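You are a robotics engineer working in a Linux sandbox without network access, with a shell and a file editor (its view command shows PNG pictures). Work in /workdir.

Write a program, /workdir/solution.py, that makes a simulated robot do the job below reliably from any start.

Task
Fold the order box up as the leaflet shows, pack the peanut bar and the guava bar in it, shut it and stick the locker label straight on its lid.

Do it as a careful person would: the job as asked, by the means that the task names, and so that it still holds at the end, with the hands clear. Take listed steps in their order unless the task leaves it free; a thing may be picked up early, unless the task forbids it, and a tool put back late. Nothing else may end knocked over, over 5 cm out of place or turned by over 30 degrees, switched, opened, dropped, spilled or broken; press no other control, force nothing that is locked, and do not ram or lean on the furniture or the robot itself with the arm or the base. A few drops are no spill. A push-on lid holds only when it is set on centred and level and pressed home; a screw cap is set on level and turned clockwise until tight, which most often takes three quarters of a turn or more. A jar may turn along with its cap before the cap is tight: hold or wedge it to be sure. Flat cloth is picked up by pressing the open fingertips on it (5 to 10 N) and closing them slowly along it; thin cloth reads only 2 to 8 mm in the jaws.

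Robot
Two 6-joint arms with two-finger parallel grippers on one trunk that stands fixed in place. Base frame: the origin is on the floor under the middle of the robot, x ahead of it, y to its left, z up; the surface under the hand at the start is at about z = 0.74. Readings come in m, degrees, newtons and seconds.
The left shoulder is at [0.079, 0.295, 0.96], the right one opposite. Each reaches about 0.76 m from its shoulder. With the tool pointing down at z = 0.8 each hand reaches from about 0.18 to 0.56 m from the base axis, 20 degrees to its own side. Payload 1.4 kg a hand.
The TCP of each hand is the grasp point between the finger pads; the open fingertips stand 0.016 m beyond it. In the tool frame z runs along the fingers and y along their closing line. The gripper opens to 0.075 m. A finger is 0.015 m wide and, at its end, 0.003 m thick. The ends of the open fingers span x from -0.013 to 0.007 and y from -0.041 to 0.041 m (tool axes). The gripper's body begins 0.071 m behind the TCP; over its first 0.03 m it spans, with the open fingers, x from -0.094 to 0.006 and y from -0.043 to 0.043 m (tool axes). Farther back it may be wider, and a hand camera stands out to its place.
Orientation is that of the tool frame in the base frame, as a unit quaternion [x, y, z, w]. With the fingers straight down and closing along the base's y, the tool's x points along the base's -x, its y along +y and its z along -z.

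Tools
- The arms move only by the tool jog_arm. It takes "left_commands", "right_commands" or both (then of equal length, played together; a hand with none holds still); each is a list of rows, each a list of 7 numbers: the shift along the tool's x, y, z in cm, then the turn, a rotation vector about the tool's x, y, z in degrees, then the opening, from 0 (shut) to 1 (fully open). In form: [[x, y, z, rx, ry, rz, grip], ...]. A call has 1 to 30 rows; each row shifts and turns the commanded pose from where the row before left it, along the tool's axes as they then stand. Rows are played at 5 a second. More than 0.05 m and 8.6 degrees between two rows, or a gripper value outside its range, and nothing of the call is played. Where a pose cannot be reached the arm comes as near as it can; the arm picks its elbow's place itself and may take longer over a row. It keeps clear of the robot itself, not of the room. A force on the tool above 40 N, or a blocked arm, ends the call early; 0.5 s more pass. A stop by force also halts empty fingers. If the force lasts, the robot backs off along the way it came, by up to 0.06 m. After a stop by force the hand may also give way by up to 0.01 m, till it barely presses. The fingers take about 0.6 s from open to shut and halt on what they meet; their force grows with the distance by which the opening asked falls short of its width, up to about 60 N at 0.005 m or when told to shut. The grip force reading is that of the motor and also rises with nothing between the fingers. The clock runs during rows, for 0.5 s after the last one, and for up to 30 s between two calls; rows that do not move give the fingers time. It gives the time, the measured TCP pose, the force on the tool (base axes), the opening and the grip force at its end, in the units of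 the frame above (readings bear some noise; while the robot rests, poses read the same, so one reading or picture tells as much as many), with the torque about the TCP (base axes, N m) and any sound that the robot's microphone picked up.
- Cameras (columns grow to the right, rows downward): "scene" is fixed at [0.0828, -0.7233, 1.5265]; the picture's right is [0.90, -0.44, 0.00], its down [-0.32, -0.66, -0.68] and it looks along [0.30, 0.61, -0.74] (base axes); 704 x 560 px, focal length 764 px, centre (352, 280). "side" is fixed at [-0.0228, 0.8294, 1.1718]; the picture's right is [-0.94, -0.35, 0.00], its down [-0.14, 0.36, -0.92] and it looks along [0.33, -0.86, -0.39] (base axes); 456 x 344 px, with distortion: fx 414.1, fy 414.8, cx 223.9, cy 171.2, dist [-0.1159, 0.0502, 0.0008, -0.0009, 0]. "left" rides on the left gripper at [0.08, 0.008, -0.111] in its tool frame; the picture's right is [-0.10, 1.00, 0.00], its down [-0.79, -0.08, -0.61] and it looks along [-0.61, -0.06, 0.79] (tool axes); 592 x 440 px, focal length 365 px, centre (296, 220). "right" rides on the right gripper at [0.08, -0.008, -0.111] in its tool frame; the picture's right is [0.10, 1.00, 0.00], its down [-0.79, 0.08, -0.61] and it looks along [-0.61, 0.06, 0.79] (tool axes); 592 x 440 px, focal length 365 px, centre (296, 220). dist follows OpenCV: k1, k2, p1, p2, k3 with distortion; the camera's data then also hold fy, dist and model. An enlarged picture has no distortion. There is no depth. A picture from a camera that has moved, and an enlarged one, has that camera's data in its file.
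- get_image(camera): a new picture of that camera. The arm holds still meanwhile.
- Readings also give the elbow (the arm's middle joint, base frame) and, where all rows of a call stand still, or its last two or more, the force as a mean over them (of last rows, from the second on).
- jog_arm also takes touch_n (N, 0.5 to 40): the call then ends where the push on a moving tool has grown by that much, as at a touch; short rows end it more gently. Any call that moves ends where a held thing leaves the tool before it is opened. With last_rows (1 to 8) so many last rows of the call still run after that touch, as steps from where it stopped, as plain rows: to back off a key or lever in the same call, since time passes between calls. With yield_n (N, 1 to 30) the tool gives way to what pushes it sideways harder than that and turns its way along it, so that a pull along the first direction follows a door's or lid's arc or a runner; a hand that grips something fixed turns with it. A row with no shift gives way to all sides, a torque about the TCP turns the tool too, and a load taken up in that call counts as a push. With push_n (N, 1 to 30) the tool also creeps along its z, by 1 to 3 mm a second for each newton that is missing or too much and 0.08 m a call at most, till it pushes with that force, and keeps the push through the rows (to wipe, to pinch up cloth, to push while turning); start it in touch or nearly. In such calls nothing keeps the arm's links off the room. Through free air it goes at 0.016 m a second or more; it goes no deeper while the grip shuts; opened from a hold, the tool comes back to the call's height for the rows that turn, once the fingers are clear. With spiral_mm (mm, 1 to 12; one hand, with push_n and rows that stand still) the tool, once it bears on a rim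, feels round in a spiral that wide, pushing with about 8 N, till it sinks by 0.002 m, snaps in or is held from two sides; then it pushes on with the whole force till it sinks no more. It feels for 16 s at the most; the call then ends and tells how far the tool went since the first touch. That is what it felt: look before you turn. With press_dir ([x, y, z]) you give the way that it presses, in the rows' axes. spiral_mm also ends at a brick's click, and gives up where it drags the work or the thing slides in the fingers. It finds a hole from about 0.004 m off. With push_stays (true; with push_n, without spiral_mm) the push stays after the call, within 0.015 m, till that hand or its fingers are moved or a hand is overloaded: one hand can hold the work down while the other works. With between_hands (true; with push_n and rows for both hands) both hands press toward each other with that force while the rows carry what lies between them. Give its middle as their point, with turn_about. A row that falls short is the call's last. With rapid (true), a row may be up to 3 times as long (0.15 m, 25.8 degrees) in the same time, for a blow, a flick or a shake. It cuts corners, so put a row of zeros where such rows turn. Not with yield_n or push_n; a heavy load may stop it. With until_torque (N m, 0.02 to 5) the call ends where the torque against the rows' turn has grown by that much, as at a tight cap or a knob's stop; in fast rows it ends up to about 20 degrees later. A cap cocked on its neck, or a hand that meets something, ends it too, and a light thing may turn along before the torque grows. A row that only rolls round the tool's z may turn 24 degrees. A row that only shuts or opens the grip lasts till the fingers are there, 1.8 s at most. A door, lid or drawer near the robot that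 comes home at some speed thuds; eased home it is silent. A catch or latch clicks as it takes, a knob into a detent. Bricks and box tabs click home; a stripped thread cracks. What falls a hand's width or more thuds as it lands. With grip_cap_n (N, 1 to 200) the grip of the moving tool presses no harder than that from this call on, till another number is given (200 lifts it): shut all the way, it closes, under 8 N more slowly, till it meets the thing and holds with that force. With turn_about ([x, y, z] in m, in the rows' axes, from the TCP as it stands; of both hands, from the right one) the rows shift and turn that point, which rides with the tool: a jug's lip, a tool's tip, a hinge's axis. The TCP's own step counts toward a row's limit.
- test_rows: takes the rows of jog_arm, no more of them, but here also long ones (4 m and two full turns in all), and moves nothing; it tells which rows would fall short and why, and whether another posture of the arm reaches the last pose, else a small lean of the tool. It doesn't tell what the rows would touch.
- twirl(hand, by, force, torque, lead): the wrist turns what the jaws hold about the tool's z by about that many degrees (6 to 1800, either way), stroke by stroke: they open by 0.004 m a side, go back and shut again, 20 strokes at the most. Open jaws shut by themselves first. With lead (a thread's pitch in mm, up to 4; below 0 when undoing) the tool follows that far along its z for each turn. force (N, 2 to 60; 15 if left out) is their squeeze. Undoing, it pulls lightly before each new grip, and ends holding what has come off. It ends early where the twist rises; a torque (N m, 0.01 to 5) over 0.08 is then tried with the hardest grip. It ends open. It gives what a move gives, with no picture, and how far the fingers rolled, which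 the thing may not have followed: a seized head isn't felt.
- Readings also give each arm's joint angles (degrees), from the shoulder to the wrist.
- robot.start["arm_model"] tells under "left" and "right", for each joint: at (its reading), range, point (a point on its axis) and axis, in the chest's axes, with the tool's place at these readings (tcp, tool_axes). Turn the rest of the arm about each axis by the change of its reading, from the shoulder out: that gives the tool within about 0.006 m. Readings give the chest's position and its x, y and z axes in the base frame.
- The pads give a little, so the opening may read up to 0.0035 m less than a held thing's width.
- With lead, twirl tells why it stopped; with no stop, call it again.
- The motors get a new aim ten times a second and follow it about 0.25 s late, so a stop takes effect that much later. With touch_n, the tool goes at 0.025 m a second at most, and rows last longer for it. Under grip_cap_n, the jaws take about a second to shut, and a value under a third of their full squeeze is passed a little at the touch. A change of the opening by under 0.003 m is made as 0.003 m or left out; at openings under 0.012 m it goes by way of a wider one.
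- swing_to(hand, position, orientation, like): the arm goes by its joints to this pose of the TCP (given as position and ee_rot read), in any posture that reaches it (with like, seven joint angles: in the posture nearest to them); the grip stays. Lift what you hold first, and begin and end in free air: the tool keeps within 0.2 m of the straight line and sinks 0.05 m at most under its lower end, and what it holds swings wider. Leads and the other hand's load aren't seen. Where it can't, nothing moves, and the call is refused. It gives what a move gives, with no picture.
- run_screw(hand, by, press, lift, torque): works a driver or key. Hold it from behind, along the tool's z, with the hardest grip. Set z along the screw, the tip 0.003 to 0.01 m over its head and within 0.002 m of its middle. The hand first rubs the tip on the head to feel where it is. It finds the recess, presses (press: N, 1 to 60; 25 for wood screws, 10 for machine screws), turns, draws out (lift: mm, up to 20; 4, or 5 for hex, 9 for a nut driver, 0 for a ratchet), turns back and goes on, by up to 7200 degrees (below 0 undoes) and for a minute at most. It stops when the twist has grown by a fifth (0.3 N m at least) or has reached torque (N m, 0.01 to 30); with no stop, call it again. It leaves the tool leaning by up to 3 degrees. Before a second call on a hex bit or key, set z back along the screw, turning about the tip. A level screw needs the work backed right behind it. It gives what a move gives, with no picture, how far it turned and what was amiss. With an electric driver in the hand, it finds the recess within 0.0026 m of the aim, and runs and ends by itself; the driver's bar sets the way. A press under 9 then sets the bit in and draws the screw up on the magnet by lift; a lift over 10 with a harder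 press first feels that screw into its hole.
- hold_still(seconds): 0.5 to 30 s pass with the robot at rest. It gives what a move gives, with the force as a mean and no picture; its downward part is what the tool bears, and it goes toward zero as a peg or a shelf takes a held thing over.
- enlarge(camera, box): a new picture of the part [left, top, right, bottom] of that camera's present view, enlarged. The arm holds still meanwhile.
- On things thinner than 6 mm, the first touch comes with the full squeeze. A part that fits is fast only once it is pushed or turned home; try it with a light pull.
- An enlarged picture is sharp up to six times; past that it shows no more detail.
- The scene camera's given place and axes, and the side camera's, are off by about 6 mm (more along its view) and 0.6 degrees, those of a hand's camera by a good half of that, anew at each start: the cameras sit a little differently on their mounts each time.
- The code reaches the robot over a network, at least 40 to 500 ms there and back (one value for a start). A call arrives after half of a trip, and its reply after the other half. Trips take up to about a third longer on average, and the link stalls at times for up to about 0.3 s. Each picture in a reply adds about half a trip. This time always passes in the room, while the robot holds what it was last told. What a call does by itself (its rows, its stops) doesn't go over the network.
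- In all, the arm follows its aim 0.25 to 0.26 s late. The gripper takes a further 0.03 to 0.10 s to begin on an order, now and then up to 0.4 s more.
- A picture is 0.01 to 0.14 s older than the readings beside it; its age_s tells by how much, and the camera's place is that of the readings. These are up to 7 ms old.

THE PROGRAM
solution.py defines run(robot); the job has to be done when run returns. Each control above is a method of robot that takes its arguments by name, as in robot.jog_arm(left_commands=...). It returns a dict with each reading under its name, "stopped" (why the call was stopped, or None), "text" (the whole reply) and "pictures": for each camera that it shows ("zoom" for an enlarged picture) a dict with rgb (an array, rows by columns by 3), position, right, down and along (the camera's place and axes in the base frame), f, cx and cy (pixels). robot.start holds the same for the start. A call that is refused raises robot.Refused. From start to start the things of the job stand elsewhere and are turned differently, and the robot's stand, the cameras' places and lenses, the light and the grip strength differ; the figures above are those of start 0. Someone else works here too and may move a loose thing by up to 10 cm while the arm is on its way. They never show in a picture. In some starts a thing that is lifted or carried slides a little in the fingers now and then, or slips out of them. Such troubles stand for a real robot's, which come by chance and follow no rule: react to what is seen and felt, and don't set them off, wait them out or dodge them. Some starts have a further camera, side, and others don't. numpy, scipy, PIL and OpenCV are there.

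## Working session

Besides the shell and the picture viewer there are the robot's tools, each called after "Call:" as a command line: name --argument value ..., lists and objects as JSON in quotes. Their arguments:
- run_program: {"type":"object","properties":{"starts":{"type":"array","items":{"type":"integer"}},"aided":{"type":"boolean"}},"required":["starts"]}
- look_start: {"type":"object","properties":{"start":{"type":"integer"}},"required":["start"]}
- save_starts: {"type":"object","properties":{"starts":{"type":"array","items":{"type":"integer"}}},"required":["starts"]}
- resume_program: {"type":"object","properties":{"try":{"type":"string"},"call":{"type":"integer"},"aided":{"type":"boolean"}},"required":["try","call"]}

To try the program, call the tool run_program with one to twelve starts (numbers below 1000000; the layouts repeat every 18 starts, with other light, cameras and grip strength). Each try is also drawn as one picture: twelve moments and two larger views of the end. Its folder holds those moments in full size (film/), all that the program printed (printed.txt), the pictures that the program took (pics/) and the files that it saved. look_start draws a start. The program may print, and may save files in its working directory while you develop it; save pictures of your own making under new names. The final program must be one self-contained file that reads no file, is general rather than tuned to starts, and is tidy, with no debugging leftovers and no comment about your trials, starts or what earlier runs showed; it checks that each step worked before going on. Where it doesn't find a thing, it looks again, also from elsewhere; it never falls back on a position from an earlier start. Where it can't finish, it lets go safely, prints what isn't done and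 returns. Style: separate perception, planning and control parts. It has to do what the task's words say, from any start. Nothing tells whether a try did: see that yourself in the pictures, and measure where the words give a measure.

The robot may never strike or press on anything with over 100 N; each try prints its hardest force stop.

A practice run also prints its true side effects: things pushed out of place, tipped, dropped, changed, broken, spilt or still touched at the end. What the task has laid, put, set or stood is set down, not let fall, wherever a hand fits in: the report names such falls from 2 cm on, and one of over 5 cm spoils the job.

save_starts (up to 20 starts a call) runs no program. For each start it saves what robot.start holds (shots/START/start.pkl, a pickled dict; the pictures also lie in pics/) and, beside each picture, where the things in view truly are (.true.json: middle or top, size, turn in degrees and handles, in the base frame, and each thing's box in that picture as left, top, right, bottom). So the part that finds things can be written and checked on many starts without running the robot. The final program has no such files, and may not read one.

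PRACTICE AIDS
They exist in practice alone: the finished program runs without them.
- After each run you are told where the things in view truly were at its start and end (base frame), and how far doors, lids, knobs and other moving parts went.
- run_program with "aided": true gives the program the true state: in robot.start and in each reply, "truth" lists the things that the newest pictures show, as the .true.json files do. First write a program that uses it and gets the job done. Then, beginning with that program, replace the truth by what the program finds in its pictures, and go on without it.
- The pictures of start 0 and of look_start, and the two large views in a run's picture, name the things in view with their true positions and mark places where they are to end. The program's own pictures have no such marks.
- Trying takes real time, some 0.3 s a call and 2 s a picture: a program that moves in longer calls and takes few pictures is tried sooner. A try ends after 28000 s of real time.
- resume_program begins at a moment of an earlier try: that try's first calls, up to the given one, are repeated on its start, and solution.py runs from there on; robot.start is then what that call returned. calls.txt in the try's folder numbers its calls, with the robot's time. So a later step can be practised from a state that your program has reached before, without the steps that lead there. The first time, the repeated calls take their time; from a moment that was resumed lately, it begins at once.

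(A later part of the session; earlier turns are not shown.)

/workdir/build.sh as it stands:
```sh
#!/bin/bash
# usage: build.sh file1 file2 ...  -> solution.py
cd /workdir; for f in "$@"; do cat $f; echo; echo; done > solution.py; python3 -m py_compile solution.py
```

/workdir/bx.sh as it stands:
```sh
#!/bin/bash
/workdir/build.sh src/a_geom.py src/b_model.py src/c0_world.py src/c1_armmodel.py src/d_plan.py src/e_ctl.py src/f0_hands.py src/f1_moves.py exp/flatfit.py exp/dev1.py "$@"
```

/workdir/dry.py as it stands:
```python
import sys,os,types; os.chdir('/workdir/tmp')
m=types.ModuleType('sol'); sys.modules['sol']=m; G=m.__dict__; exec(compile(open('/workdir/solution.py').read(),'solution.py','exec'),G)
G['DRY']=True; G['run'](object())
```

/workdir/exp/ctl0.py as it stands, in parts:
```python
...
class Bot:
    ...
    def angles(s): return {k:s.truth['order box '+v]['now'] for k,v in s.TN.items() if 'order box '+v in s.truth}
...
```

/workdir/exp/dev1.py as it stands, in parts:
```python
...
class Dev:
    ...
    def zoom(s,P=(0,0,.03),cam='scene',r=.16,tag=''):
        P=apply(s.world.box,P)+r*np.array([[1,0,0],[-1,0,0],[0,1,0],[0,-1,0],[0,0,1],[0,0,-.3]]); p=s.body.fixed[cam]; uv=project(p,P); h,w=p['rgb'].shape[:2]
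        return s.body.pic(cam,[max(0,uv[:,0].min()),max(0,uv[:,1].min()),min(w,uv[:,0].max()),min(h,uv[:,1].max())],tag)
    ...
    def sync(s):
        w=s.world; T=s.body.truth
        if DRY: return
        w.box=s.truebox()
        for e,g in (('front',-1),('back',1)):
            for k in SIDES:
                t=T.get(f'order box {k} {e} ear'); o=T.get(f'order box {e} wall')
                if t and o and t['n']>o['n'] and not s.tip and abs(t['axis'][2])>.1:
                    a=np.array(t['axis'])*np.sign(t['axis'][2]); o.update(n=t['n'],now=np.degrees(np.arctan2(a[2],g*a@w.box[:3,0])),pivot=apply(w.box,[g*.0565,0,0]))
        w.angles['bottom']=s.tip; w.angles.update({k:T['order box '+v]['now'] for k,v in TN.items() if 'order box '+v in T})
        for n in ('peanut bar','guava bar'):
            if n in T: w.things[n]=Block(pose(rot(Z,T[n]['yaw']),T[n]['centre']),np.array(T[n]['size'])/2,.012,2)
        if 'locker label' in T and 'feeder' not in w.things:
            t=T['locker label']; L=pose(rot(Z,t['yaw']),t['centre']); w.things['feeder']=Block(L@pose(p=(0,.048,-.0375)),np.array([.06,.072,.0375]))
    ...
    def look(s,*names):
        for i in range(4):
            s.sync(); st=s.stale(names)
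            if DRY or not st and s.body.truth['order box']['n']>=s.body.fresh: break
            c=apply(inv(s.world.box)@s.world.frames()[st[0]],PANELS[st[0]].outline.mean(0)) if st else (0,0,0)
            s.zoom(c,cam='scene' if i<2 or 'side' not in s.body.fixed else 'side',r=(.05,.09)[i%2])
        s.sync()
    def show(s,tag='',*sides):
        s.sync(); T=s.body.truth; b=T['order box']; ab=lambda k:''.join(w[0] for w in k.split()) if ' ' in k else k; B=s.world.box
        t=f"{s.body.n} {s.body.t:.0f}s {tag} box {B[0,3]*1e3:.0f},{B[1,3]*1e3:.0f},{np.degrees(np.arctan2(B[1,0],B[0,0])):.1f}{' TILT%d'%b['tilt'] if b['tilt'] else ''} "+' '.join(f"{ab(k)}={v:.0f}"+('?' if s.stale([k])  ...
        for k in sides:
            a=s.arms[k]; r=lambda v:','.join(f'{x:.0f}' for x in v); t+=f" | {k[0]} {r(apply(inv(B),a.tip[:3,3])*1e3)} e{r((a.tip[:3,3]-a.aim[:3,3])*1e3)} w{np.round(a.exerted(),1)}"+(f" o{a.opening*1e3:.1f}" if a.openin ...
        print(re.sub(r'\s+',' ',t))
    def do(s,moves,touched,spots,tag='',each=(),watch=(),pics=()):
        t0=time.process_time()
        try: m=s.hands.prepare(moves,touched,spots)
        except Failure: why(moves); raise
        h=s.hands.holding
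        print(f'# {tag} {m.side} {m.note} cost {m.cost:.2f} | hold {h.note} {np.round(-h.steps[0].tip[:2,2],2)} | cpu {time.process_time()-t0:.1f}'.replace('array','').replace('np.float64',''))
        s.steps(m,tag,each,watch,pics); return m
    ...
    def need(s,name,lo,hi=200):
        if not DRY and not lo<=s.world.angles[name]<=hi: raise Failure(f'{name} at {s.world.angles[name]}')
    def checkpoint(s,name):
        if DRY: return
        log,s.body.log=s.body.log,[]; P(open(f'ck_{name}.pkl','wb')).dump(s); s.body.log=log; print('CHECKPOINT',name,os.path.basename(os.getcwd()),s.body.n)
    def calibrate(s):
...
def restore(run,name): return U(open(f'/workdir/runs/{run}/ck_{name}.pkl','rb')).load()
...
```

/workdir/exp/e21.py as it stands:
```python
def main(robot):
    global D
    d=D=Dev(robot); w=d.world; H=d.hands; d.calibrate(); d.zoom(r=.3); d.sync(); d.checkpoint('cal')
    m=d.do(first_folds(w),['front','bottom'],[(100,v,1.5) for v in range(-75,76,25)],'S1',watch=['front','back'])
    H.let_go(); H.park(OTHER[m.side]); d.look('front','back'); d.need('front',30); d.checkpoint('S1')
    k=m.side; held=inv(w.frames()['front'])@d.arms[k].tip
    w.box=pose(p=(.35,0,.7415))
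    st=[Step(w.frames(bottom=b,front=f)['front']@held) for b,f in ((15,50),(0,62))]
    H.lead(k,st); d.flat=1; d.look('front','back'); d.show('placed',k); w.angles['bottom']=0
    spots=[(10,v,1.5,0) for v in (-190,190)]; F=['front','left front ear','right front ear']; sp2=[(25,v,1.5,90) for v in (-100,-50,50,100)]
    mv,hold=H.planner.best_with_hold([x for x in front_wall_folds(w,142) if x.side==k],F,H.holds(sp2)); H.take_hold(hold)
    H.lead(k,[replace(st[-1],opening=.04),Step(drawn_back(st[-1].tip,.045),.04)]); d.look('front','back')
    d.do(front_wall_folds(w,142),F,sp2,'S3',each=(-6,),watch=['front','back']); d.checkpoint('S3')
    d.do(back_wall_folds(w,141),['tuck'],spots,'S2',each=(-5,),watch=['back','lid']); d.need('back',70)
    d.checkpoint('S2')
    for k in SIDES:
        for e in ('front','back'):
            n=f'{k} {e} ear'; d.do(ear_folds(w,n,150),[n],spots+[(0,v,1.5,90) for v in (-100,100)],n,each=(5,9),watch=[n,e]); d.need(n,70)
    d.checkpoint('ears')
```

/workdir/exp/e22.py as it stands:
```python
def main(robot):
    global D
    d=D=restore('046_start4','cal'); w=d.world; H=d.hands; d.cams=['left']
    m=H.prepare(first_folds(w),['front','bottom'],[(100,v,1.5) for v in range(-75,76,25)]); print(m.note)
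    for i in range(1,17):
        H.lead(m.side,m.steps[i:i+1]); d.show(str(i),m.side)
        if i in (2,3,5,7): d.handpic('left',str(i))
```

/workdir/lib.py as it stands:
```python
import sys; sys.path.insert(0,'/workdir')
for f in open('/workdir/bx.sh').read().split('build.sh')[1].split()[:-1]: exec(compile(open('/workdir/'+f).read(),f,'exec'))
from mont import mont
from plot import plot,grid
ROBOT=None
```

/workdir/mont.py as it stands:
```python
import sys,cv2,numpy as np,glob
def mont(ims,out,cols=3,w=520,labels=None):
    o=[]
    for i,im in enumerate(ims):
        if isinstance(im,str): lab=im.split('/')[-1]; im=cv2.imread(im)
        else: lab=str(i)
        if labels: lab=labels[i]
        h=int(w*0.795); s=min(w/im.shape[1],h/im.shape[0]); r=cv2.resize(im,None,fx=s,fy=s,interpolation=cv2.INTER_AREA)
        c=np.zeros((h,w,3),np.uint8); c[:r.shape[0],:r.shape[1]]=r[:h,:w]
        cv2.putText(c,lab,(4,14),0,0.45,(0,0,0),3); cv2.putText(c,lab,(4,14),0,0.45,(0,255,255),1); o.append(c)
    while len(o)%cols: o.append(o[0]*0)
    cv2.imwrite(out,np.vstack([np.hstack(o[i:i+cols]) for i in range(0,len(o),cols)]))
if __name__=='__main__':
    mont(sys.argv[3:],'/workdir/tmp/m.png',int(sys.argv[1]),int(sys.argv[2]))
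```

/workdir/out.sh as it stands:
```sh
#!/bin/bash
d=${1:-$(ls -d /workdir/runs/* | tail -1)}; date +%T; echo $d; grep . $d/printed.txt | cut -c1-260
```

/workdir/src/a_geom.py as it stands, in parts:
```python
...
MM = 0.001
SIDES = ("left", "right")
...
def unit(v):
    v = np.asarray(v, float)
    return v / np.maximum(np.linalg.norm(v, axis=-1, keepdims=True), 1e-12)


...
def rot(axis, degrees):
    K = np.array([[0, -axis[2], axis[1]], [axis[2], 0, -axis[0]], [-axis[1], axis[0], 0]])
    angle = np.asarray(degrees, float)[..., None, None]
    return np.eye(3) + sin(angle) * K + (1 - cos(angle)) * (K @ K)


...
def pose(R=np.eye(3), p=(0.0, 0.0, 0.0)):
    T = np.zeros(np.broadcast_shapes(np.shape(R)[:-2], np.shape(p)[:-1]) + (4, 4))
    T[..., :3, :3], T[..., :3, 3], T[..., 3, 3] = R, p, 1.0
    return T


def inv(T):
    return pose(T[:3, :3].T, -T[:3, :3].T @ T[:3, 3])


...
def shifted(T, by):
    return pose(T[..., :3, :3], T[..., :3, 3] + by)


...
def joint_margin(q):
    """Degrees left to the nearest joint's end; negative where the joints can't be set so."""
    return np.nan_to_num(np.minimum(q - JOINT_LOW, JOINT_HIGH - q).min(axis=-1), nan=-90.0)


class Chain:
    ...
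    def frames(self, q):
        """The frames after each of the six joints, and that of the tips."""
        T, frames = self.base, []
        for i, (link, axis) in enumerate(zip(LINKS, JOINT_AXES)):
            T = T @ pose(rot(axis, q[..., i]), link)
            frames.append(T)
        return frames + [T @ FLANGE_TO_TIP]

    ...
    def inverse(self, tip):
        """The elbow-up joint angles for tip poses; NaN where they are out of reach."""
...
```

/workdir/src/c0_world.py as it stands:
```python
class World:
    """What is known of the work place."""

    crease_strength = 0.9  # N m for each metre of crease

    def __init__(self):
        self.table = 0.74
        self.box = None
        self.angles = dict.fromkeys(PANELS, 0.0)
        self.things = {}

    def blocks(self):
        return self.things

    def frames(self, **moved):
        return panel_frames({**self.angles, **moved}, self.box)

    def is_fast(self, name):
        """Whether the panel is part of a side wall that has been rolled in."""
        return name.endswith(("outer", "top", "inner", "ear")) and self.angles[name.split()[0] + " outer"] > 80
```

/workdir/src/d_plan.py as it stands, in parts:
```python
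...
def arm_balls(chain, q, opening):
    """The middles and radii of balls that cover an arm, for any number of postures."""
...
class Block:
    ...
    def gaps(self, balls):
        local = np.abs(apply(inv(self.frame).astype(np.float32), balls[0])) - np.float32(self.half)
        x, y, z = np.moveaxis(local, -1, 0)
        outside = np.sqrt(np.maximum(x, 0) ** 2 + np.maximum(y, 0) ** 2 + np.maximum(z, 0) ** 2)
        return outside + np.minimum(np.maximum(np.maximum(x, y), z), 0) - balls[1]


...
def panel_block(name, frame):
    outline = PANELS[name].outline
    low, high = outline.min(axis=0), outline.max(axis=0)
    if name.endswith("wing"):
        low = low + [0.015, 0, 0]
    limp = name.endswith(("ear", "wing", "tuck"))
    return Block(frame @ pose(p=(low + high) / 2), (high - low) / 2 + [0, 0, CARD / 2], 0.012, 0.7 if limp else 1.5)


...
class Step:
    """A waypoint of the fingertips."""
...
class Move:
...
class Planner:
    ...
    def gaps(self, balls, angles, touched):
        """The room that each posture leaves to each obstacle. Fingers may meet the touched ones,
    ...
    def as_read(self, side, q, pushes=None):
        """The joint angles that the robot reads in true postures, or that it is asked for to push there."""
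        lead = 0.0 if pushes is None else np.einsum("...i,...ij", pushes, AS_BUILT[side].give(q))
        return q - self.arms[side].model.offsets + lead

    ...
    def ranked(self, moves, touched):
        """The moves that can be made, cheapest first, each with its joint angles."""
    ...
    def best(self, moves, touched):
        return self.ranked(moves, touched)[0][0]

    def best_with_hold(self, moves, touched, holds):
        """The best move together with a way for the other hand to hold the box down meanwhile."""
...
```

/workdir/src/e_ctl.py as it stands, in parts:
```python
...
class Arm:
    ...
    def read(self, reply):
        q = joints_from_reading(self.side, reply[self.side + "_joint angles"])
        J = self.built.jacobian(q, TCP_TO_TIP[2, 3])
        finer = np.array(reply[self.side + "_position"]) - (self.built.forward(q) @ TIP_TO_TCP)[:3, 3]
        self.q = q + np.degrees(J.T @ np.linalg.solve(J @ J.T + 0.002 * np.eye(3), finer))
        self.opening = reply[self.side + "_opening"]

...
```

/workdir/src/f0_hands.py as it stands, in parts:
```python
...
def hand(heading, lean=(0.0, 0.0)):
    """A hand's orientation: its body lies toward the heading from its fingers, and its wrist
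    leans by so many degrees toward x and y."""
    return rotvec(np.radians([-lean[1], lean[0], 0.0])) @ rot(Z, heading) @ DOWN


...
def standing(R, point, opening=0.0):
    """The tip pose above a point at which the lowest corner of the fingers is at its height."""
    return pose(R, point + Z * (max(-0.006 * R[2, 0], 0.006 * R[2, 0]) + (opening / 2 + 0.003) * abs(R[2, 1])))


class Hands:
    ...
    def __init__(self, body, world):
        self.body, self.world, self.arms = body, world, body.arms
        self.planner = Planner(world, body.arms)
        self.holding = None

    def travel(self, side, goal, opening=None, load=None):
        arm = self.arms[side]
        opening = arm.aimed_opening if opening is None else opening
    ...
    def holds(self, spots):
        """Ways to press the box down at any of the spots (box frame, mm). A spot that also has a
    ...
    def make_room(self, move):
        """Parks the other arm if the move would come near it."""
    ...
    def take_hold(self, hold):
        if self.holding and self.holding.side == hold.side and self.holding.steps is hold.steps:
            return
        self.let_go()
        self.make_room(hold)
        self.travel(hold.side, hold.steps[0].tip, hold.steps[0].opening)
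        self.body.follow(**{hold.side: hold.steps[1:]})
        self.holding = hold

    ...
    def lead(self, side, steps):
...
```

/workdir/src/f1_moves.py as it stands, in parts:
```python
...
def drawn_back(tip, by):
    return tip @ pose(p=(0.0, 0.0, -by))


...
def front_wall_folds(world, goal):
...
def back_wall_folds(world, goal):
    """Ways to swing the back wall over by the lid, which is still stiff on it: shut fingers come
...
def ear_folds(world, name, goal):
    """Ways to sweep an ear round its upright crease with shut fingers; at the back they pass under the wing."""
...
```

View /workdir/tmp/m.png

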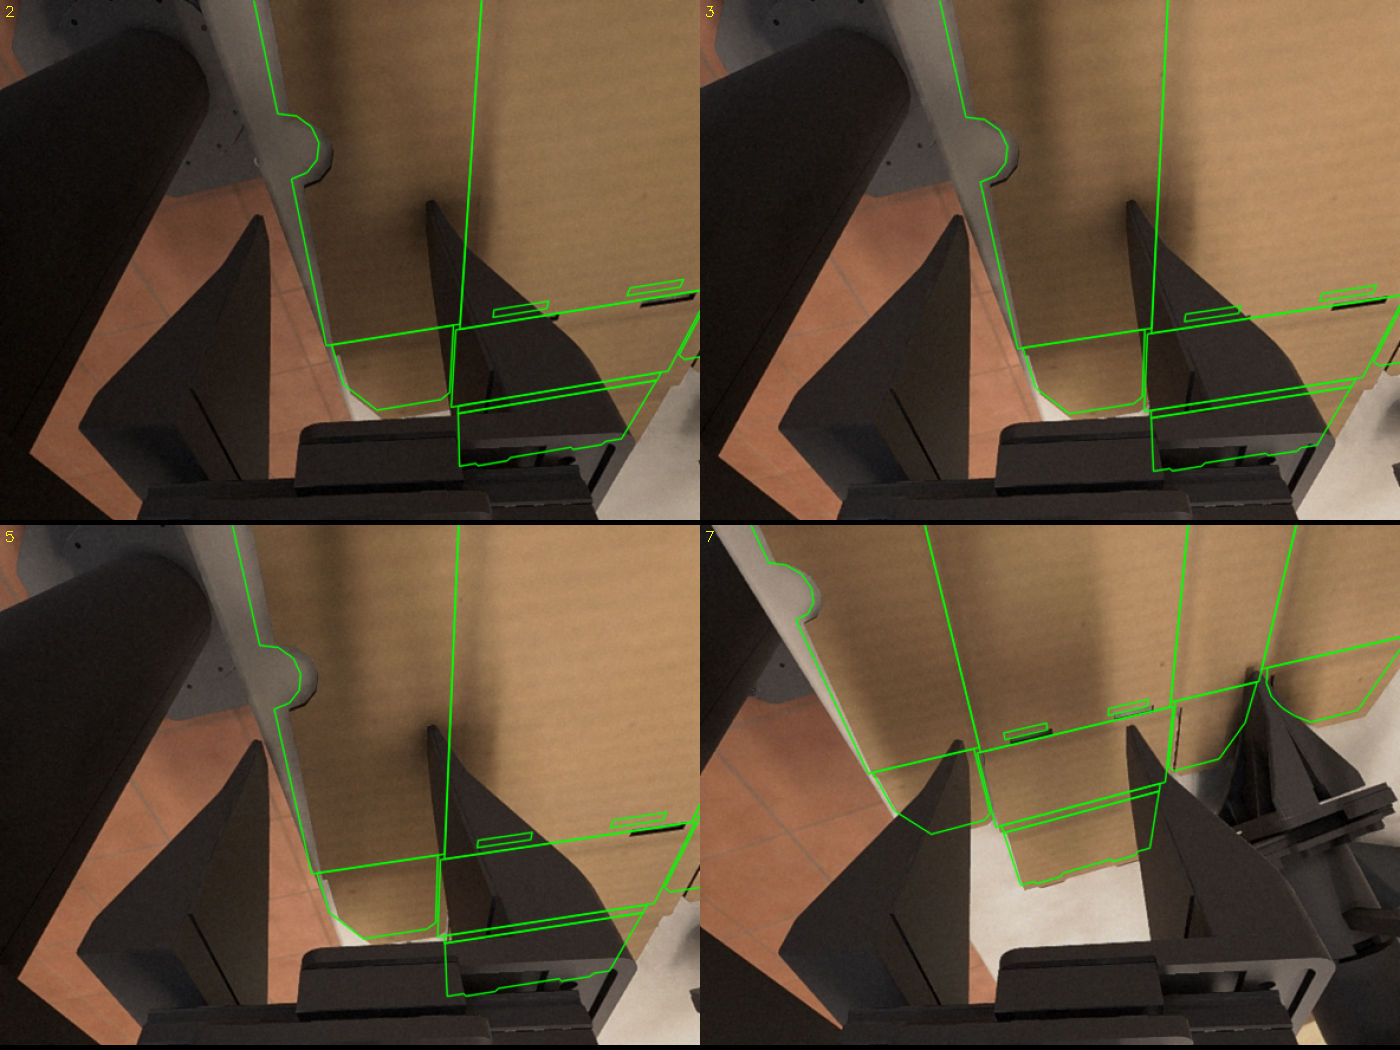

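```bash
cd /workdir
cat >> src/f1_moves.py <<'E'


def slides(world, course, spots):
    """Ways to push the box along the table through these poses, with open fingers pressed on it."""
    moves, press = [], 6.0
    for side, spot, heading, lean in product(SIDES, spots, range(-150, 180, 30), (-30, -15, 0, 15, 30)):
        held = standing(rot(Z, heading) @ hand(0, (lean, 0)), np.array([*spot, 1.5]) * MM, 0.07)
        tips = [box @ held for box in [world.box] + course]
        drags = [0.35 * press * unit(b[:3, 3] - a[:3, 3]) for a, b in zip(tips, tips[1:])]
        steps = [Step(shifted(tips[0], 0.04 * Z), 0.07), Step(shifted(tips[0], 0.004 * Z), 0.07), Step(tips[0], 0.07, -press * Z, pace=0.003)]
        steps += [Step(tip, 0.07, drag - press * Z) for tip, drag in zip(tips[1:], drags)]
        steps += [Step(tips[-1], 0.07, -press * Z), Step(tips[-1], 0.07), Step(shifted(tips[-1], 0.04 * Z), 0.07)]
        moves.append(Move(side, steps, (lean / 30) ** 2, (spot, heading, lean)))
    return moves
E
python3 - <<'E'
s=open('/workdir/exp/e21.py').read()
s=s.replace("d=D=Dev(robot); w=d.world; H=d.hands; d.calibrate(); d.zoom(r=.3); d.sync(); d.checkpoint('cal')","""d=D=restore('046_start4','cal'); w=d.world; H=d.hands
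    m=H.planner.best(slides(w,[pose(p=(.385,.03,.7415))],[(30,0)]),()); H.travel(m.side,m.steps[0].tip,.07); d.steps(m,'slide',watch=['front','back'])""")
open('/workdir/exp/e21.py','w').write(s)
E
./bx.sh exp/e21.py
```

```text
(no output)
```

Call:
resume_program --try "046_start4" --call 37 --aided true

```text
start 4: the program ran to its end; ended at 170 s after 24 calls; force stops 0; side effects: none; picture: runs/048_start4/film.png
truly, at the start (base frame, m): order box middle [0.365, 0.065, 0.741], turned -96.0 degrees; peanut bar middle [0.58, 0.353, 0.748], turned 123.0 degrees; order box inside top [0.369, 0.064, 0.743], turned -96.0 degrees; guava bar middle [0.319, 0.309, 0.748], turned 105.0 degrees; locker label middle [0.524, -0.265, 0.815], turned -123.0 degrees; order box right front ear middle [0.269, -0.04, 0.741], turned to -0.0 degrees (shut 90.0, open 0.0); order box right outer wall middle [0.352, -0.057, 0.741], turned to -0.0 degrees (shut 90.0, open 0.0); order box right wall top middle [0.348, -0.089, 0.741], turned to 0.0 degrees (shut 90.0, open 0.0); order box right inner wall middle [0.345, -0.121, 0.741], turned to 0.0 degrees (shut 90.0, open 0.0); order box front wall middle [0.281, 0.074, 0.741], turned to 0.0 degrees (shut 90.0, open 0.0); order box left front ear middle [0.294, 0.188, 0.741], turned to -0.0 degrees (shut 90.0, open 0.0); order box left inner wall middle [0.386, 0.25, 0.741], turned to 0.0 degrees (shut 90.0, open 0.0); order box left wall top middle [0.382, 0.219, 0.741], turned to 0.0 degrees (shut 90.0, open 0.0); order box left outer wall middle [0.379, 0.186, 0.741], turned to -0.0 degrees (shut 90.0, open 0.0); order box right back ear middle [0.436, -0.059, 0.741], turned to 0.0 degrees (shut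 90.0, open 0.0); order box back wall middle [0.45, 0.055, 0.741], turned to -0.0 degrees (shut 90.0, open 0.0)
truly, at the end (base frame, m): order box middle [0.376, 0.398, 0.771], turned -4.0 degrees; peanut bar middle [0.58, 0.353, 0.748], turned 123.0 degrees; order box inside top [0.376, 0.402, 0.77], turned -4.0 degrees; guava bar middle [0.276, 0.355, 0.748], turned 162.0 degrees; locker label middle [0.524, -0.265, 0.815], turned -123.0 degrees; label feeder middle [0.575, -0.298, 0.777], turned -123.0 degrees; order box left front ear middle [0.258, 0.348, 0.825], turned to 0.0 degrees (shut 90.0, open 0.0); order box front wall middle [0.372, 0.341, 0.826], turned to 41.5 degrees (shut 90.0, open 0.0); order box right front ear middle [0.487, 0.333, 0.825], turned to -0.1 degrees (shut 90.0, open 0.0); leaflet middle [0.803, 0.035, 0.873], turned -74.0 degrees; order box left outer wall middle [0.254, 0.406, 0.771], turned to 0.6 degrees (shut 90.0, open 0.0); order box left wall top middle [0.221, 0.409, 0.772], turned to 11.0 degrees (shut 90.0, open 0.0)
truly, parts that move: order box right front ear turns from 90 (shut) to 0 (open) degrees: -0 at the start, -1.6 to -0 on the way, -0.1 at the end; order box right outer wall turns from 90 (shut) to 0 (open) degrees: -0 at the start, -0 to 2.4 on the way, 0.9 at the end; order box right wall top turns from 90 (shut) to 0 (open) degrees: 0 at the start, 0 to 0.9 on the way, 0.9 at the end; order box right inner wall turns from 90 (shut) to 0 (open) degrees: 0 at the start, 0 to 0 on the way, -0 at the end; order box front wall turns from 90 (shut) to 0 (open) degrees: 0 at the start, 0 to 82.2 on the way, 41.5 at the end; order box left front ear turns from 90 (shut) to 0 (open) degrees: -0 at the start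, -0 to -0 on the way, 0 at the end; order box left inner wall turns from 90 (shut) to 0 (open) degrees: 0 at the start, 0 to 61.1 on the way, 34.6 at the end; order box left wall top turns from 90 (shut) to 0 (open) degrees: 0 at the start, 0 to 26 on the way, 11 at the end
```

```bash
cd /workdir && ./out.sh
```

```text
07:34:49
/workdir/runs/048_start4
39 76s slide6 box 381,46,-4.4 | l 35,-14,44 e-0,-1,3 w[ 0.4 0.3 -1. ] o69.0
# S1 left (-30, 1) cost 1.65 | hold (100, -75, 1.5) [-0.   -0.57] | cpu 2.6
51 131s S126 box 382,47,-5.1 TILT34 bottom=34 front=51 back=33 ro=2 | l -38,-35,100 e-0,-3,1 w[ 0.2 0.2 -0.4] o2.5
CHECKPOINT S1 048_start4 53
54 142s placed box 348,0,0.4 TILT1 front=62 back=30 | l -72,-37,35 e-1,-2,2 w[ 0.9 -0.3 -1.4] o2.5
  >> 59 left hand out of reach, approached as far as the arm can: row 27 (row 27: the arm would meet the other arm; short by 0.02 m and 2.0 degrees)
EXC Failure('a move ended early: out of reach') [('main', 1364), ('lead', 824), ('follow', 678), ('_play', 699)]
```

```bash
cd /workdir && python3 - <<'E'
R=lambda a,b:globals().__setitem__('s',s.replace(a,b)) if a in s else print('MISSING',a)
s=open('src/f0_hands.py').read()
R("        self.make_room(hold)\n","        if not self.gripping:\n            self.make_room(hold)\n")
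R("        self.holding = None\n\n","        self.holding = None\n        self.gripping = None\n\n")
open('src/f0_hands.py','w').write(s)
E
cat > exp/e21.py <<'E'
def main(robot):
    global D
    d=D=restore('048_start4','S1'); w=d.world; H=d.hands; k=H.gripping='left'
    held=inv(w.frames()['front'])@d.arms[k].tip
    w.box=pose(p=(.35,0,.7415))
    st=[Step(w.frames(bottom=b,front=f)['front']@held) for b,f in ((15,50),(0,62))]
    H.lead(k,st); d.flat=1; d.look('front','back'); d.show('placed',k); w.angles['bottom']=0
    spots=[(10,v,1.5,0) for v in (-190,190)]; F=['front','left front ear','right front ear']; sp2=[(25,v,1.5,90) for v in (-100,-50,50,100)]
    mv,hold=H.planner.best_with_hold([replace(x,steps=[Step(st[-1].tip,.04)]+x.steps) for x in front_wall_folds(w,142) if x.side==k],F,H.holds(sp2)); H.take_hold(hold)
    H.lead(k,[replace(st[-1],opening=.04),Step(drawn_back(st[-1].tip,.045),.04)]); H.gripping=None; d.look('front','back')
    d.do(front_wall_folds(w,142),F,sp2,'S3',each=(-6,),watch=['front','back']); d.checkpoint('S3')
    d.do(back_wall_folds(w,141),['tuck'],spots,'S2',each=(-5,),watch=['back','lid']); d.need('back',70)
    d.checkpoint('S2')
    for k in SIDES:
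        for e in ('front','back'):
            n=f'{k} {e} ear'; d.do(ear_folds(w,n,150),[n],spots+[(0,v,1.5,90) for v in (-100,100)],n,each=(5,9),watch=[n,e]); d.need(n,70)
    d.checkpoint('ears')
E
./bx.sh exp/e21.py
```

```text
(no output)
```

Call:
resume_program --try "048_start4" --call 53 --aided true

```text
start 4: the program ran to its end; ended at 354 s after 49 calls; force stops 0; side effects: ob box is still touched; picture: runs/049_start4/film.png
truly, at the start (base frame, m): order box middle [0.365, 0.065, 0.741], turned -96.0 degrees; peanut bar middle [0.58, 0.353, 0.748], turned 123.0 degrees; order box inside top [0.369, 0.064, 0.743], turned -96.0 degrees; guava bar middle [0.319, 0.309, 0.748], turned 105.0 degrees; locker label middle [0.524, -0.265, 0.815], turned -123.0 degrees; order box right front ear middle [0.269, -0.04, 0.741], turned to -0.0 degrees (shut 90.0, open 0.0); order box right outer wall middle [0.352, -0.057, 0.741], turned to -0.0 degrees (shut 90.0, open 0.0); order box right wall top middle [0.348, -0.089, 0.741], turned to 0.0 degrees (shut 90.0, open 0.0); order box right inner wall middle [0.345, -0.121, 0.741], turned to 0.0 degrees (shut 90.0, open 0.0); order box front wall middle [0.281, 0.074, 0.741], turned to 0.0 degrees (shut 90.0, open 0.0); order box left front ear middle [0.294, 0.188, 0.741], turned to -0.0 degrees (shut 90.0, open 0.0); order box left inner wall middle [0.386, 0.25, 0.741], turned to 0.0 degrees (shut 90.0, open 0.0); order box left wall top middle [0.382, 0.219, 0.741], turned to 0.0 degrees (shut 90.0, open 0.0); order box left outer wall middle [0.379, 0.186, 0.741], turned to -0.0 degrees (shut 90.0, open 0.0); order box right back ear middle [0.436, -0.059, 0.741], turned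 to 0.0 degrees (shut 90.0, open 0.0); order box back wall middle [0.45, 0.055, 0.741], turned to -0.0 degrees (shut 90.0, open 0.0)
truly, at the end (base frame, m): order box middle [0.353, 0.002, 0.741], turned -88.0 degrees; peanut bar middle [0.58, 0.353, 0.748], turned 123.0 degrees; order box inside top [0.357, 0.002, 0.743], turned -88.0 degrees; guava bar middle [0.319, 0.309, 0.748], turned 105.0 degrees; locker label middle [0.524, -0.265, 0.815], turned -123.0 degrees; order box left outer wall middle [0.348, 0.124, 0.742], turned to 0.4 degrees (shut 90.0, open 0.0); order box left front ear middle [0.311, 0.09, 0.774], turned to 90.5 degrees (shut 90.0, open 0.0); order box left back ear middle [0.392, 0.097, 0.776], turned to 81.2 degrees (shut 90.0, open 0.0); order box left wall top middle [0.347, 0.157, 0.742], turned to -0.0 degrees (shut 90.0, open 0.0); order box right wall top middle [0.359, -0.153, 0.742], turned to -0.2 degrees (shut 90.0, open 0.0); order box right inner wall middle [0.36, -0.185, 0.742], turned to 0.2 degrees (shut 90.0, open 0.0); order box right outer wall middle [0.358, -0.121, 0.742], turned to 0.0 degrees (shut 90.0, open 0.0); order box right back ear middle [0.4, -0.09, 0.776], turned to 81.5 degrees (shut 90.0, open 0.0); order box left inner wall middle [0.345, 0.188, 0.742], turned to -0.0 degrees (shut 90.0, open 0.0); order box right front ear middle [0.318, -0.091, 0.774], turned to 86.3 degrees (shut 90.0, open 0.0); order box right lid wing middle [0.434, -0.085, 0.855], turned to 68.1 degrees (shut 90.0, open 0.0)
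truly, parts that move: order box right front ear turns from 90 (shut) to 0 (open) degrees: -0 at the start, -5.9 to 145.2 on the way, 86.3 at the end; order box right outer wall turns from 90 (shut) to 0 (open) degrees: -0 at the start, -0 to 2.4 on the way, 0 at the end; order box right wall top turns from 90 (shut) to 0 (open) degrees: 0 at the start, -0.2 to 0.1 on the way, -0.2 at the end; order box right inner wall turns from 90 (shut) to 0 (open) degrees: 0 at the start, 0 to 0.2 on the way, 0.2 at the end; order box front wall turns from 90 (shut) to 0 (open) degrees: 0 at the start, 0 to 137.6 on the way, 78.1 at the end; order box left front ear turns from 90 (shut) to 0 (open) degrees: -0 at the start, -5.9 to 152.2 on the way, 90.5 at the end; order box left inner wall turns from 90 (shut) to 0 (open) degrees: 0 at the start, 0 to 0 on the way, -0 at the end; order box left wall top turns from 90 (shut) to 0 (open) degrees: 0 at the start, -0.1 to 0 on the way, -0 at the end
```

```bash
cd /workdir && ./out.sh
```

```text
07:41:18
/workdir/runs/049_start4
54 142s placed box 348,0,0.4 TILT1 front=62 back=30 | l -72,-37,35 e-1,-2,2 w[ 0.9 -0.3 -1.4] o2.5
# S3 right (90, (-12, -25), -40) cost 1.32 | hold (25, 50, 1.5, 90) [0.17 0.  ] | cpu 0.5
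64 186s S37 box 349,-0,0.5 front=138 back=29 lfe=-6 rfe=-6 | r -25,-40,34 e-2,-0,1 w[ 2.8 0. -4.2]
65 190s S312 box 349,-0,0.5 front=82 back=29 | r -83,-40,90 e2,-0,3 w[ 0.1 -0. -1.1]
CHECKPOINT S3 049_start4 65
# S2 left (60, 0) cost 1.35 | hold (10, -190, 1.5, 0) [ 0.   -0.34] | cpu 0.2
73 229s S210 box 349,0,1.0 front=81 back=119 lid=4 tuck=1 rbe=-1 | l -38,42,162 e1,-0,0 w[-0.7 0.2 0. ]
74 233s S214 box 349,0,0.7 front=81 back=80 lid=1 tuck=1 lbe=-1 rbe=-1 | l 135,98,175 e0,2,-0 w[-0.3 -0.4 -0.1]
CHECKPOINT S2 049_start4 74
# left front ear left (-120, 0, 48, 0, (0.92)) cost 2.37 | hold (10, -190, 1.5, 0) [ 0.   -0.34] | cpu 0.2
77 246s left front ear5 box 349,0,0.5 front=81 back=80 lid=1? tuck=1? lfe=56 lbe=-1 rbe=-1 | l -26,114,16 e-2,-0,0 w[ 0.7 -1.1 -0.8]
79 258s left front ear9 box 349,0,0.6 front=74 back=80 lid=1? tuck=1? lfe=152 lbe=-1 rbe=-1 | l -33,60,13 e-6,-0,0 w[-0.3 -0.2 -0.3]
80 262s left front ear14 box 349,0,0.7 front=72 back=80 lid=1? tuck=1? lfe=90 lbe=-1 rbe=-1 | l -19,150,51 e0,0,1 w[-0.1 -0.2 -0.5]
# left back ear left (30, 0, 48, 0, (0.58)) cost 1.40 | hold (10, -190, 1.5, 0) [ 0.   -0.34] | cpu 0.2
83 274s left back ear5 box 349,0,1.0 front=72 back=80 lid=1? tuck=1? lfe=90 lbe=66 rbe=-1 | l 21,114,17 e-3,-0,2 w[-0.3 -1.3 -0.6]
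85 287s left back ear9 box 350,0,0.5 front=73 back=60 lid=1? tuck=1? lfe=102 lbe=137 rbe=-1 | l 26,50,15 e-5,-5,1 w[ 2. 0.3 -0.5]
86 291s left back ear14 box 350,0,0.4 front=72 back=60 lid=1? tuck=1? lfe=90 lbe=81 rbe=-1 | l 17,149,49 e0,-0,0 w[-0.3 0.4 0.2]
# right front ear right (-60, 0, 35, 0, (1.79)) cost 2.36 | hold (0, 100, 1.5, 90) [-0.17 -0.  ] | cpu 0.2
92 308s right front ear5 box 350,0,0.5 front=83 back=60 lid=1? tuck=1? lfe=90 lbe=81 rfe=58 rbe=-1 | r -25,-115,15 e-1,-1,1 w[ 0.9 1.9 -1.1]
94 320s right front ear9 box 350,0,0.5 front=78 back=60 lid=1? tuck=1? lfe=90 lbe=81 rfe=145 rbe=-1 | r -28,-58,15 e4,0,2 w[-1.6 1. -1.4]
95 325s right front ear14 box 350,0,0.5 front=78 back=60 lid=1? tuck=1? lfe=90 lbe=81 rfe=86 rbe=-1 | r -18,-150,51 e2,-0,2 w[ 0.2 1.3 -1.6]
# right back ear right (60, 0.6, 48, 12, (0.81)) cost 2.82 | hold (0, 100, 1.5, 90) [-0.17 -0.  ] | cpu 0.1
99 337s right back ear5 box 350,0,0.0 front=78 back=76 lid=1? tuck=1? lfe=90 lbe=81 rfe=86 rbe=60 | r 29,-112,19 e3,-2,5 w[-0.5 3.5 -2.5]
101 349s right back ear9 box 353,2,2.1 front=78 back=72 lid=1? tuck=1? lfe=90 lbe=81 rfe=86 rbe=138 rw=116 | r 35,-70,12 e4,-10,-3 w[ 1.1 2. -0.7]
102 354s right back ear14 box 353,2,2.1 front=78 back=70 lid=1? tuck=1? lfe=90 lbe=81 rfe=86 rbe=82 rw=68 | r 18,-148,51 e4,-1,2 w[-0.2 0.9 -1.2]
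CHECKPOINT ears 049_start4 102
```

```bash
cd /workdir && python3 - <<'E'
R=lambda a,b:globals().__setitem__('s',s.replace(a,b)) if a in s else print('MISSING',a)
s=open('src/d_plan.py').read()
R('''    limp = name.endswith(("ear", "wing", "tuck"))
''','''    weight = {"ear": 0.7, "tuck": 1.0, "wing": 4.0}.get(name.split()[-1], 1.5)
''')
R("0.012, 0.7 if limp else 1.5)","0.012, weight)")
open('src/d_plan.py','w').write(s)
s=open('exp/dev1.py').read()
s+='''def explain(d,m,touched=()):
    P=d.hands.planner; ch=d.arms[m.side].chain; q=ch.inverse(np.array([s.tip for s in m.steps])); o={}
    for i,s in enumerate(m.steps):
        g,b=P.gaps(arm_balls(ch,q[i],s.opening),s.angles,touched)
        for n in g:
            if g[n]<b[n].berth: o[n]=min(o.get(n,(99,0)),(int(g[n]*1e3),i))
    print(m.side,str(m.note).replace('np.float64',''),'%.2f'%m.cost,o,'margin %.0f'%joint_margin(P.as_read(m.side,q)).min())
'''
open('exp/dev1.py','w').write(s)
E
cat > tmp/x.py <<'E'
exec(open('/workdir/lib.py').read())
D=d=restore('049_start4','S2'); w=d.world; print(w.things['feeder'].frame[:3,3])
for n in ('left back ear','right back ear','right front ear'):
    for m,q in d.hands.planner.ranked(ear_folds(w,n,150),[n])[:4]: explain(d,m,[n])
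E
python3 tmp/x.py
```

```text
[ 0.5643 -0.2911  0.7775]
left (0, 0.6, 35, 24, (0.58)) 1.26 {'left wing': (10, 4), 'left front ear': (7, 8)} margin 5
left (0, 0.6, 35, 12, (1.15)) 1.28 {'left wing': (10, 9), 'left front ear': (7, 8)} margin 20
left (60, 0, 35, 12, (1.32)) 1.44 {'left front ear': (7, 8), 'left wing': (10, 9)} margin 20
left (60, 0, 35, 0, (1.52)) 1.64 {'left front ear': (7, 8), 'left wing': (10, 9)} margin 20
right (30, 0.6, 48, 0, (1.0)) 5.72 {'feeder': (9, 1), 'right wing': (1, 7)} margin 34
right (30, 0.6, 48, 12, (0.64)) 6.14 {'feeder': (6, 1), 'right wing': (1, 7)} margin 12
right (-60, 0, 35, 0, (1.52)) 6.76 {'feeder': (-3, 1), 'right front ear': (7, 8), 'right wing': (10, 9)} margin 27
right (0, 0.6, 35, 12, (1.15)) 7.62 {'feeder': (-6, 1), 'right wing': (10, 9), 'right front ear': (7, 8)} margin 13
right (120, 0, 35, 0, (1.75)) 4.99 {'tuck': (-8, 8), 'lid': (6, 8)} margin 11
right (120, 0, 48, 0, (0.92)) 5.35 {'lid': (6, 8), 'tuck': (-8, 8)} margin 1
right (120, 0, 48, 12, (0.92)) 5.65 {'shelf': (18, 0), 'lid': (6, 8), 'tuck': (-8, 8)} margin 5
right (120, 0, 35, 12, (1.98)) 6.51 {'shelf': (17, 0), 'tuck': (-8, 8), 'lid': (6, 8)} margin 9
```

```bash
cd /workdir && cat > tmp/x.py <<'E'
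exec(open('/workdir/lib.py').read())
D=d=restore('049_start4','S2'); w=d.world; w.things.pop('feeder'); print({k:round(v) for k,v in w.angles.items() if abs(v)>1})
for back in (80,65):
  w.angles['back']=back
  for n in ('left front ear',):
    for m,q in d.hands.planner.ranked(ear_folds(w,n,150),[n])[:5]: explain(d,m,[n])
E
python3 tmp/x.py
```

```text
{'front': 81, 'back': 80, 'lid': 1, 'tuck': 1, 'left back ear': -1, 'right back ear': -1}
left (-120, 0, 48, 0, (0.92)) 3.62 {'lid': (8, 8), 'tuck': (-6, 8)} margin 9
left (-120, 0, 35, 0, (1.75)) 4.33 {'tuck': (-6, 8), 'lid': (8, 8)} margin 13
left (-60, 0.6, 48, 0, (4.3)) 7.13 {'guava bar': (7, 4), 'lid': (8, 8), 'tuck': (-6, 8)} margin 16
left (-60, 0.6, 48, 12, (4.29)) 7.66 {'guava bar': (7, 4), 'lid': (8, 8), 'tuck': (-6, 8)} margin 5
left (-60, 0.6, 35, 12, (5.55)) 8.57 {'shelf': (29, 0), 'tuck': (-6, 8), 'lid': (8, 8)} margin 10
left (-120, 0, 48, 0, (0.92)) 1.04 {} margin 9
left (-120, 0, 35, 0, (1.75)) 1.77 {} margin 13
left (-90, 0, 48, 12, (2.35)) 3.50 {'guava bar': (8, 3)} margin 2
left (-60, 0.6, 48, 0, (4.3)) 4.55 {'guava bar': (7, 4)} margin 16
left (-60, 0.6, 48, 12, (4.29)) 5.08 {'guava bar': (7, 4)} margin 5
```

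```bash
cd /workdir && cat > exp/e22.py <<'E'
def main(robot):
    global D
    d=D=restore('049_start4','ears'); w=d.world; H=d.hands; F=['front','left front ear','right front ear']
    spots=[(10,v,1.5,0) for v in (-190,190)]
    for goal in (92,104):
        m=d.do(front_wall_folds(w,goal),F,spots,'F',each=True,watch=F)
    for goal in (92,104):
        m=d.do([m for m in back_wall_folds(w,goal) if m.side=='left'],['tuck'],spots,'B',each=(4,5,6,7),watch=['back','lid'])
    d.checkpoint('re')
E
./bx.sh exp/e22.py; python3 dry.py
```

```text
# F left (-90, (-25, 0), -40) cost 0.01 | hold (10, -190, 1.5, 0) [-0. -0.] | cpu 0.3
# F left (-90, (-25, 25), -40) cost -0.21 | hold (10, -190, 1.5, 0) [-0. -0.] | cpu 0.3
# B left (0, 0) cost 0.47 | hold (10, -190, 1.5, 0) [ 0.01 -0.34] | cpu 0.2
# B left (0, 0) cost 0.03 | hold (10, -190, 1.5, 0) [ 0.01 -0.34] | cpu 0.1
```

Call:
resume_program --try "049_start4" --call 102 --aided true

```text
start 4: the program ran to its end; ended at 470 s after 38 calls; force stops 0; side effects: ob box right inner is still touched; picture: runs/050_start4/film.png
truly, at the start (base frame, m): order box middle [0.365, 0.065, 0.741], turned -96.0 degrees; peanut bar middle [0.58, 0.353, 0.748], turned 123.0 degrees; order box inside top [0.369, 0.064, 0.743], turned -96.0 degrees; guava bar middle [0.319, 0.309, 0.748], turned 105.0 degrees; locker label middle [0.524, -0.265, 0.815], turned -123.0 degrees; order box right front ear middle [0.269, -0.04, 0.741], turned to -0.0 degrees (shut 90.0, open 0.0); order box right outer wall middle [0.352, -0.057, 0.741], turned to -0.0 degrees (shut 90.0, open 0.0); order box right wall top middle [0.348, -0.089, 0.741], turned to 0.0 degrees (shut 90.0, open 0.0); order box right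 inner wall middle [0.345, -0.121, 0.741], turned to 0.0 degrees (shut 90.0, open 0.0); order box front wall middle [0.281, 0.074, 0.741], turned to 0.0 degrees (shut 90.0, open 0.0); order box left front ear middle [0.294, 0.188, 0.741], turned to -0.0 degrees (shut 90.0, open 0.0); order box left inner wall middle [0.386, 0.25, 0.741], turned to 0.0 degrees (shut 90.0, open 0.0); order box left wall top middle [0.382, 0.219, 0.741], turned to 0.0 degrees (shut 90.0, open 0.0); order box left outer wall middle [0.379, 0.186, 0.741], turned to -0.0 degrees (shut 90.0, open 0.0); order box right back ear middle [0.436, -0.059, 0.741], turned to 0.0 degrees (shut 90.0, open 0.0); order box back wall middle [0.45, 0.055, 0.741], turned to -0.0 degrees (shut 90.0, open 0.0)
truly, at the end (base frame, m): order box middle [0.353, 0.002, 0.742], turned -88.0 degrees; peanut bar middle [0.58, 0.353, 0.748], turned 123.0 degrees; order box inside top [0.357, 0.002, 0.743], turned -88.0 degrees; guava bar middle [0.319, 0.309, 0.748], turned 105.0 degrees; locker label middle [0.524, -0.265, 0.815], turned -123.0 degrees; order box right inner wall middle [0.36, -0.185, 0.741], turned to 0.2 degrees (shut 90.0, open 0.0); order box right wall top middle [0.359, -0.153, 0.741], turned to -0.2 degrees (shut 90.0, open 0.0); order box right outer wall middle [0.358, -0.12, 0.742], turned to -0.0 degrees (shut 90.0, open 0.0); order box left lid wing middle [0.414, 0.108, 0.855], turned to 0.0 degrees (shut 90.0, open 0.0); order box right back ear middle [0.393, -0.09, 0.773], turned to 81.5 degrees (shut 90.0, open 0.0); order box right front ear middle [0.321, -0.091, 0.772], turned to 86.3 degrees (shut 90.0, open 0.0); order box tuck flap middle [0.418, 0.004, 0.934], turned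 to 1.5 degrees (shut 90.0, open 0.0); order box lid middle [0.418, 0.004, 0.854], turned to 8.6 degrees (shut 90.0, open 0.0); order box right lid wing middle [0.402, -0.086, 0.855], turned to 68.1 degrees (shut 90.0, open 0.0); order box left back ear middle [0.386, 0.097, 0.773], turned to 81.1 degrees (shut 90.0, open 0.0); order box back wall middle [0.414, 0.004, 0.77], turned to 81.3 degrees (shut 90.0, open 0.0)
truly, parts that move: order box right front ear turns from 90 (shut) to 0 (open) degrees: -0 at the start, -5.9 to 145.2 on the way, 86.3 at the end; order box right outer wall turns from 90 (shut) to 0 (open) degrees: -0 at the start, -0 to 1 on the way, -0 at the end; order box right wall top turns from 90 (shut) to 0 (open) degrees: 0 at the start, -0.2 to 0.1 on the way, -0.2 at the end; order box right inner wall turns from 90 (shut) to 0 (open) degrees: 0 at the start, 0 to 0.2 on the way, 0.2 at the end; order box front wall turns from 90 (shut) to 0 (open) degrees: 0 at the start, 0 to 137.6 on the way, 81.8 at the end; order box left front ear turns from 90 (shut) to 0 (open) degrees: -0 at the start, -5.9 to 152.2 on the way, 90.4 at the end; order box left inner wall turns from 90 (shut) to 0 (open) degrees: 0 at the start, 0 to 0 on the way, -0 at the end; order box left wall top turns from 90 (shut) to 0 (open) degrees: 0 at the start, -0.1 to 0 on the way, -0 at the end
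```

```bash
cd /workdir && ./out.sh
```

```text
07:49:29
/workdir/runs/050_start4
# F left (-90, (-25, 0), -40) cost 0.01 | hold (10, -190, 1.5, 0) [-0. -0.] | cpu 0.2
107 370s F1 box 353,2,2.1 front=78 back=69 tuck=1? lfe=90 lbe=81 rfe=86 rbe=82 rw=68 | l -86,-38,44 e-3,1,-2 w[-0. -0.1 0.1]
108 371s F2 box 353,2,2.0 front=78 back=69 tuck=1? lfe=90 lbe=81 rfe=86 rbe=82 rw=68 | l -71,-40,45 e-1,-0,0 w[-0.2 0.2 -0. ]
110 382s F3 box 353,2,2.0 front=88 back=69 tuck=1? lfe=90 lbe=81 rfe=86 rbe=82 rw=68 | l -60,-42,46 e0,-2,-0 w[0.8 0.4 0.2]
111 383s F4 box 353,2,2.0 front=82 back=69 tuck=1? lfe=90 lbe=81 rfe=86 rbe=82 rw=68 | l -73,-42,44 e-2,-2,-1 w[-0.1 0.4 0.2]
112 384s F5 box 353,2,2.1 front=82 back=69 tuck=1? lfe=90 lbe=81 rfe=86 rbe=82 rw=68 | l -85,-39,45 e-2,0,-0 w[ 0.1 0.1 -0.3]
113 386s F6 box 353,2,2.0 front=82 back=69 tuck=1? lfe=90 lbe=81 rfe=86 rbe=82 rw=68 | l -84,-40,86 e-1,-0,1 w[ 0. 0.3 -0.5]
# F left (-90, (-25, 25), -40) cost -0.26 | hold (10, -190, 1.5, 0) [-0. -0.] | cpu 0.2
115 391s F1 box 353,2,2.1 front=82 back=69 tuck=1? lfe=90 lbe=81 rfe=86 rbe=82 rw=68 | l -85,-38,46 e-4,2,-2 w[ 0.3 -0.1 -0.1]
116 392s F2 box 353,2,2.1 front=82 back=69 tuck=1? lfe=90 lbe=81 rfe=86 rbe=82 rw=68 | l -71,-41,49 e-2,-1,0 w[ 0.1 0.3 -0.4]
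117 393s F3 box 353,2,2.0 front=86 back=69 tuck=1? lfe=90 lbe=81 rfe=86 rbe=82 rw=68 | l -61,-39,48 e-2,1,-1 w[ 0.6 0.4 -0.1]
119 404s F4 box 353,2,2.1 front=92 back=69 tuck=1? lfe=90 lbe=81 rfe=86 rbe=82 rw=68 | l -56,-40,47 e-5,-1,-2 w[ 1.9 0.5 -0.4]
120 405s F5 box 353,2,2.3 front=82 back=69 tuck=1? lfe=90 lbe=81 rfe=86 rbe=82 rw=68 | l -72,-40,49 e-2,-0,1 w[ 0.4 -0.2 -1.1]
121 406s F6 box 353,2,2.1 front=82 back=69 tuck=1? lfe=90 lbe=81 rfe=86 rbe=82 rw=68 | l -82,-41,50 e-0,-2,2 w[ 0.3 0. -0.7]
122 408s F7 box 353,2,2.1 front=82 back=69 tuck=1? lfe=90 lbe=81 rfe=86 rbe=82 rw=68 | l -82,-40,90 e-1,-0,2 w[ 0.3 -0.1 -1. ]
# B left (0, 0) cost 0.51 | hold (10, -190, 1.5, 0) [ 0.01 -0.34] | cpu 0.2
128 433s B4 box 353,2,2.0 front=82 back=83 lfe=90? lbe=81 rfe=86 rbe=82 rw=68 | l 89,44,188 e-3,2,3 w[-0. -0.9 -0.9]
130 444s B5 box 353,2,2.0 front=82 back=92 lid=5 lfe=90? lbe=81 rfe=86 rbe=82 rw=68 | l 46,43,191 e-2,1,2 w[-0.4 -0.8 -0.8]
131 446s B6 box 353,2,2.0 front=82 back=80 lid=1 lfe=90? lbe=81 rfe=86 rbe=82 rw=68 | l 138,44,169 e-1,2,-2 w[-0.2 -0.2 0.1]
132 447s B7 box 353,2,2.0 front=82 back=80 lid=1 lfe=90? lbe=81 rfe=86 rbe=82 rw=68 | l 151,43,164 e-2,1,-2 w[-0.4 0.4 0.2]
133 449s B8 box 353,2,2.1 front=82 back=80 lid=1 lfe=90? lbe=81 rfe=86 rbe=82 rw=68 | l 153,99,171 e1,2,5 w[-0.1 -1.2 -0.8]
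# B left (0, 0) cost -0.14 | hold (10, -190, 1.5, 0) [ 0.01 -0.34] | cpu 0.0
135 454s B4 box 353,2,2.0 front=82 back=92 lid=4 lfe=90? lbe=81 rfe=86 rbe=82 rw=68 | l 49,44,190 e-1,2,2 w[-0.2 -1. -0.9]
137 465s B5 box 353,2,2.0 front=82 back=92 lid=20 tuck=2 lfe=90 lbe=81 rfe=86 rbe=82 rw=68 | l 11,43,185 e4,1,3 w[-1.6 -0. -1.1]
138 467s B6 box 353,2,2.0 front=82 back=81 lid=9 tuck=2 lfe=90? lbe=81 rfe=86 rbe=82 rw=68 | l 96,44,183 e-1,2,-1 w[-0.3 -0.2 -0. ]
139 468s B7 box 353,2,2.0 front=82 back=81 lid=9 tuck=2 lfe=90? lbe=81 rfe=86 rbe=82 rw=68 | l 111,43,182 e-1,1,-1 w[-0.4 0.3 0.1]
140 470s B8 box 353,2,2.3 front=82 back=81 lid=9 tuck=2 lfe=90? lbe=81 rfe=86 rbe=82 rw=68 | l 110,99,184 e-2,2,1 w[ 0.1 -0.7 -0.5]
CHECKPOINT re 050_start4 140
```

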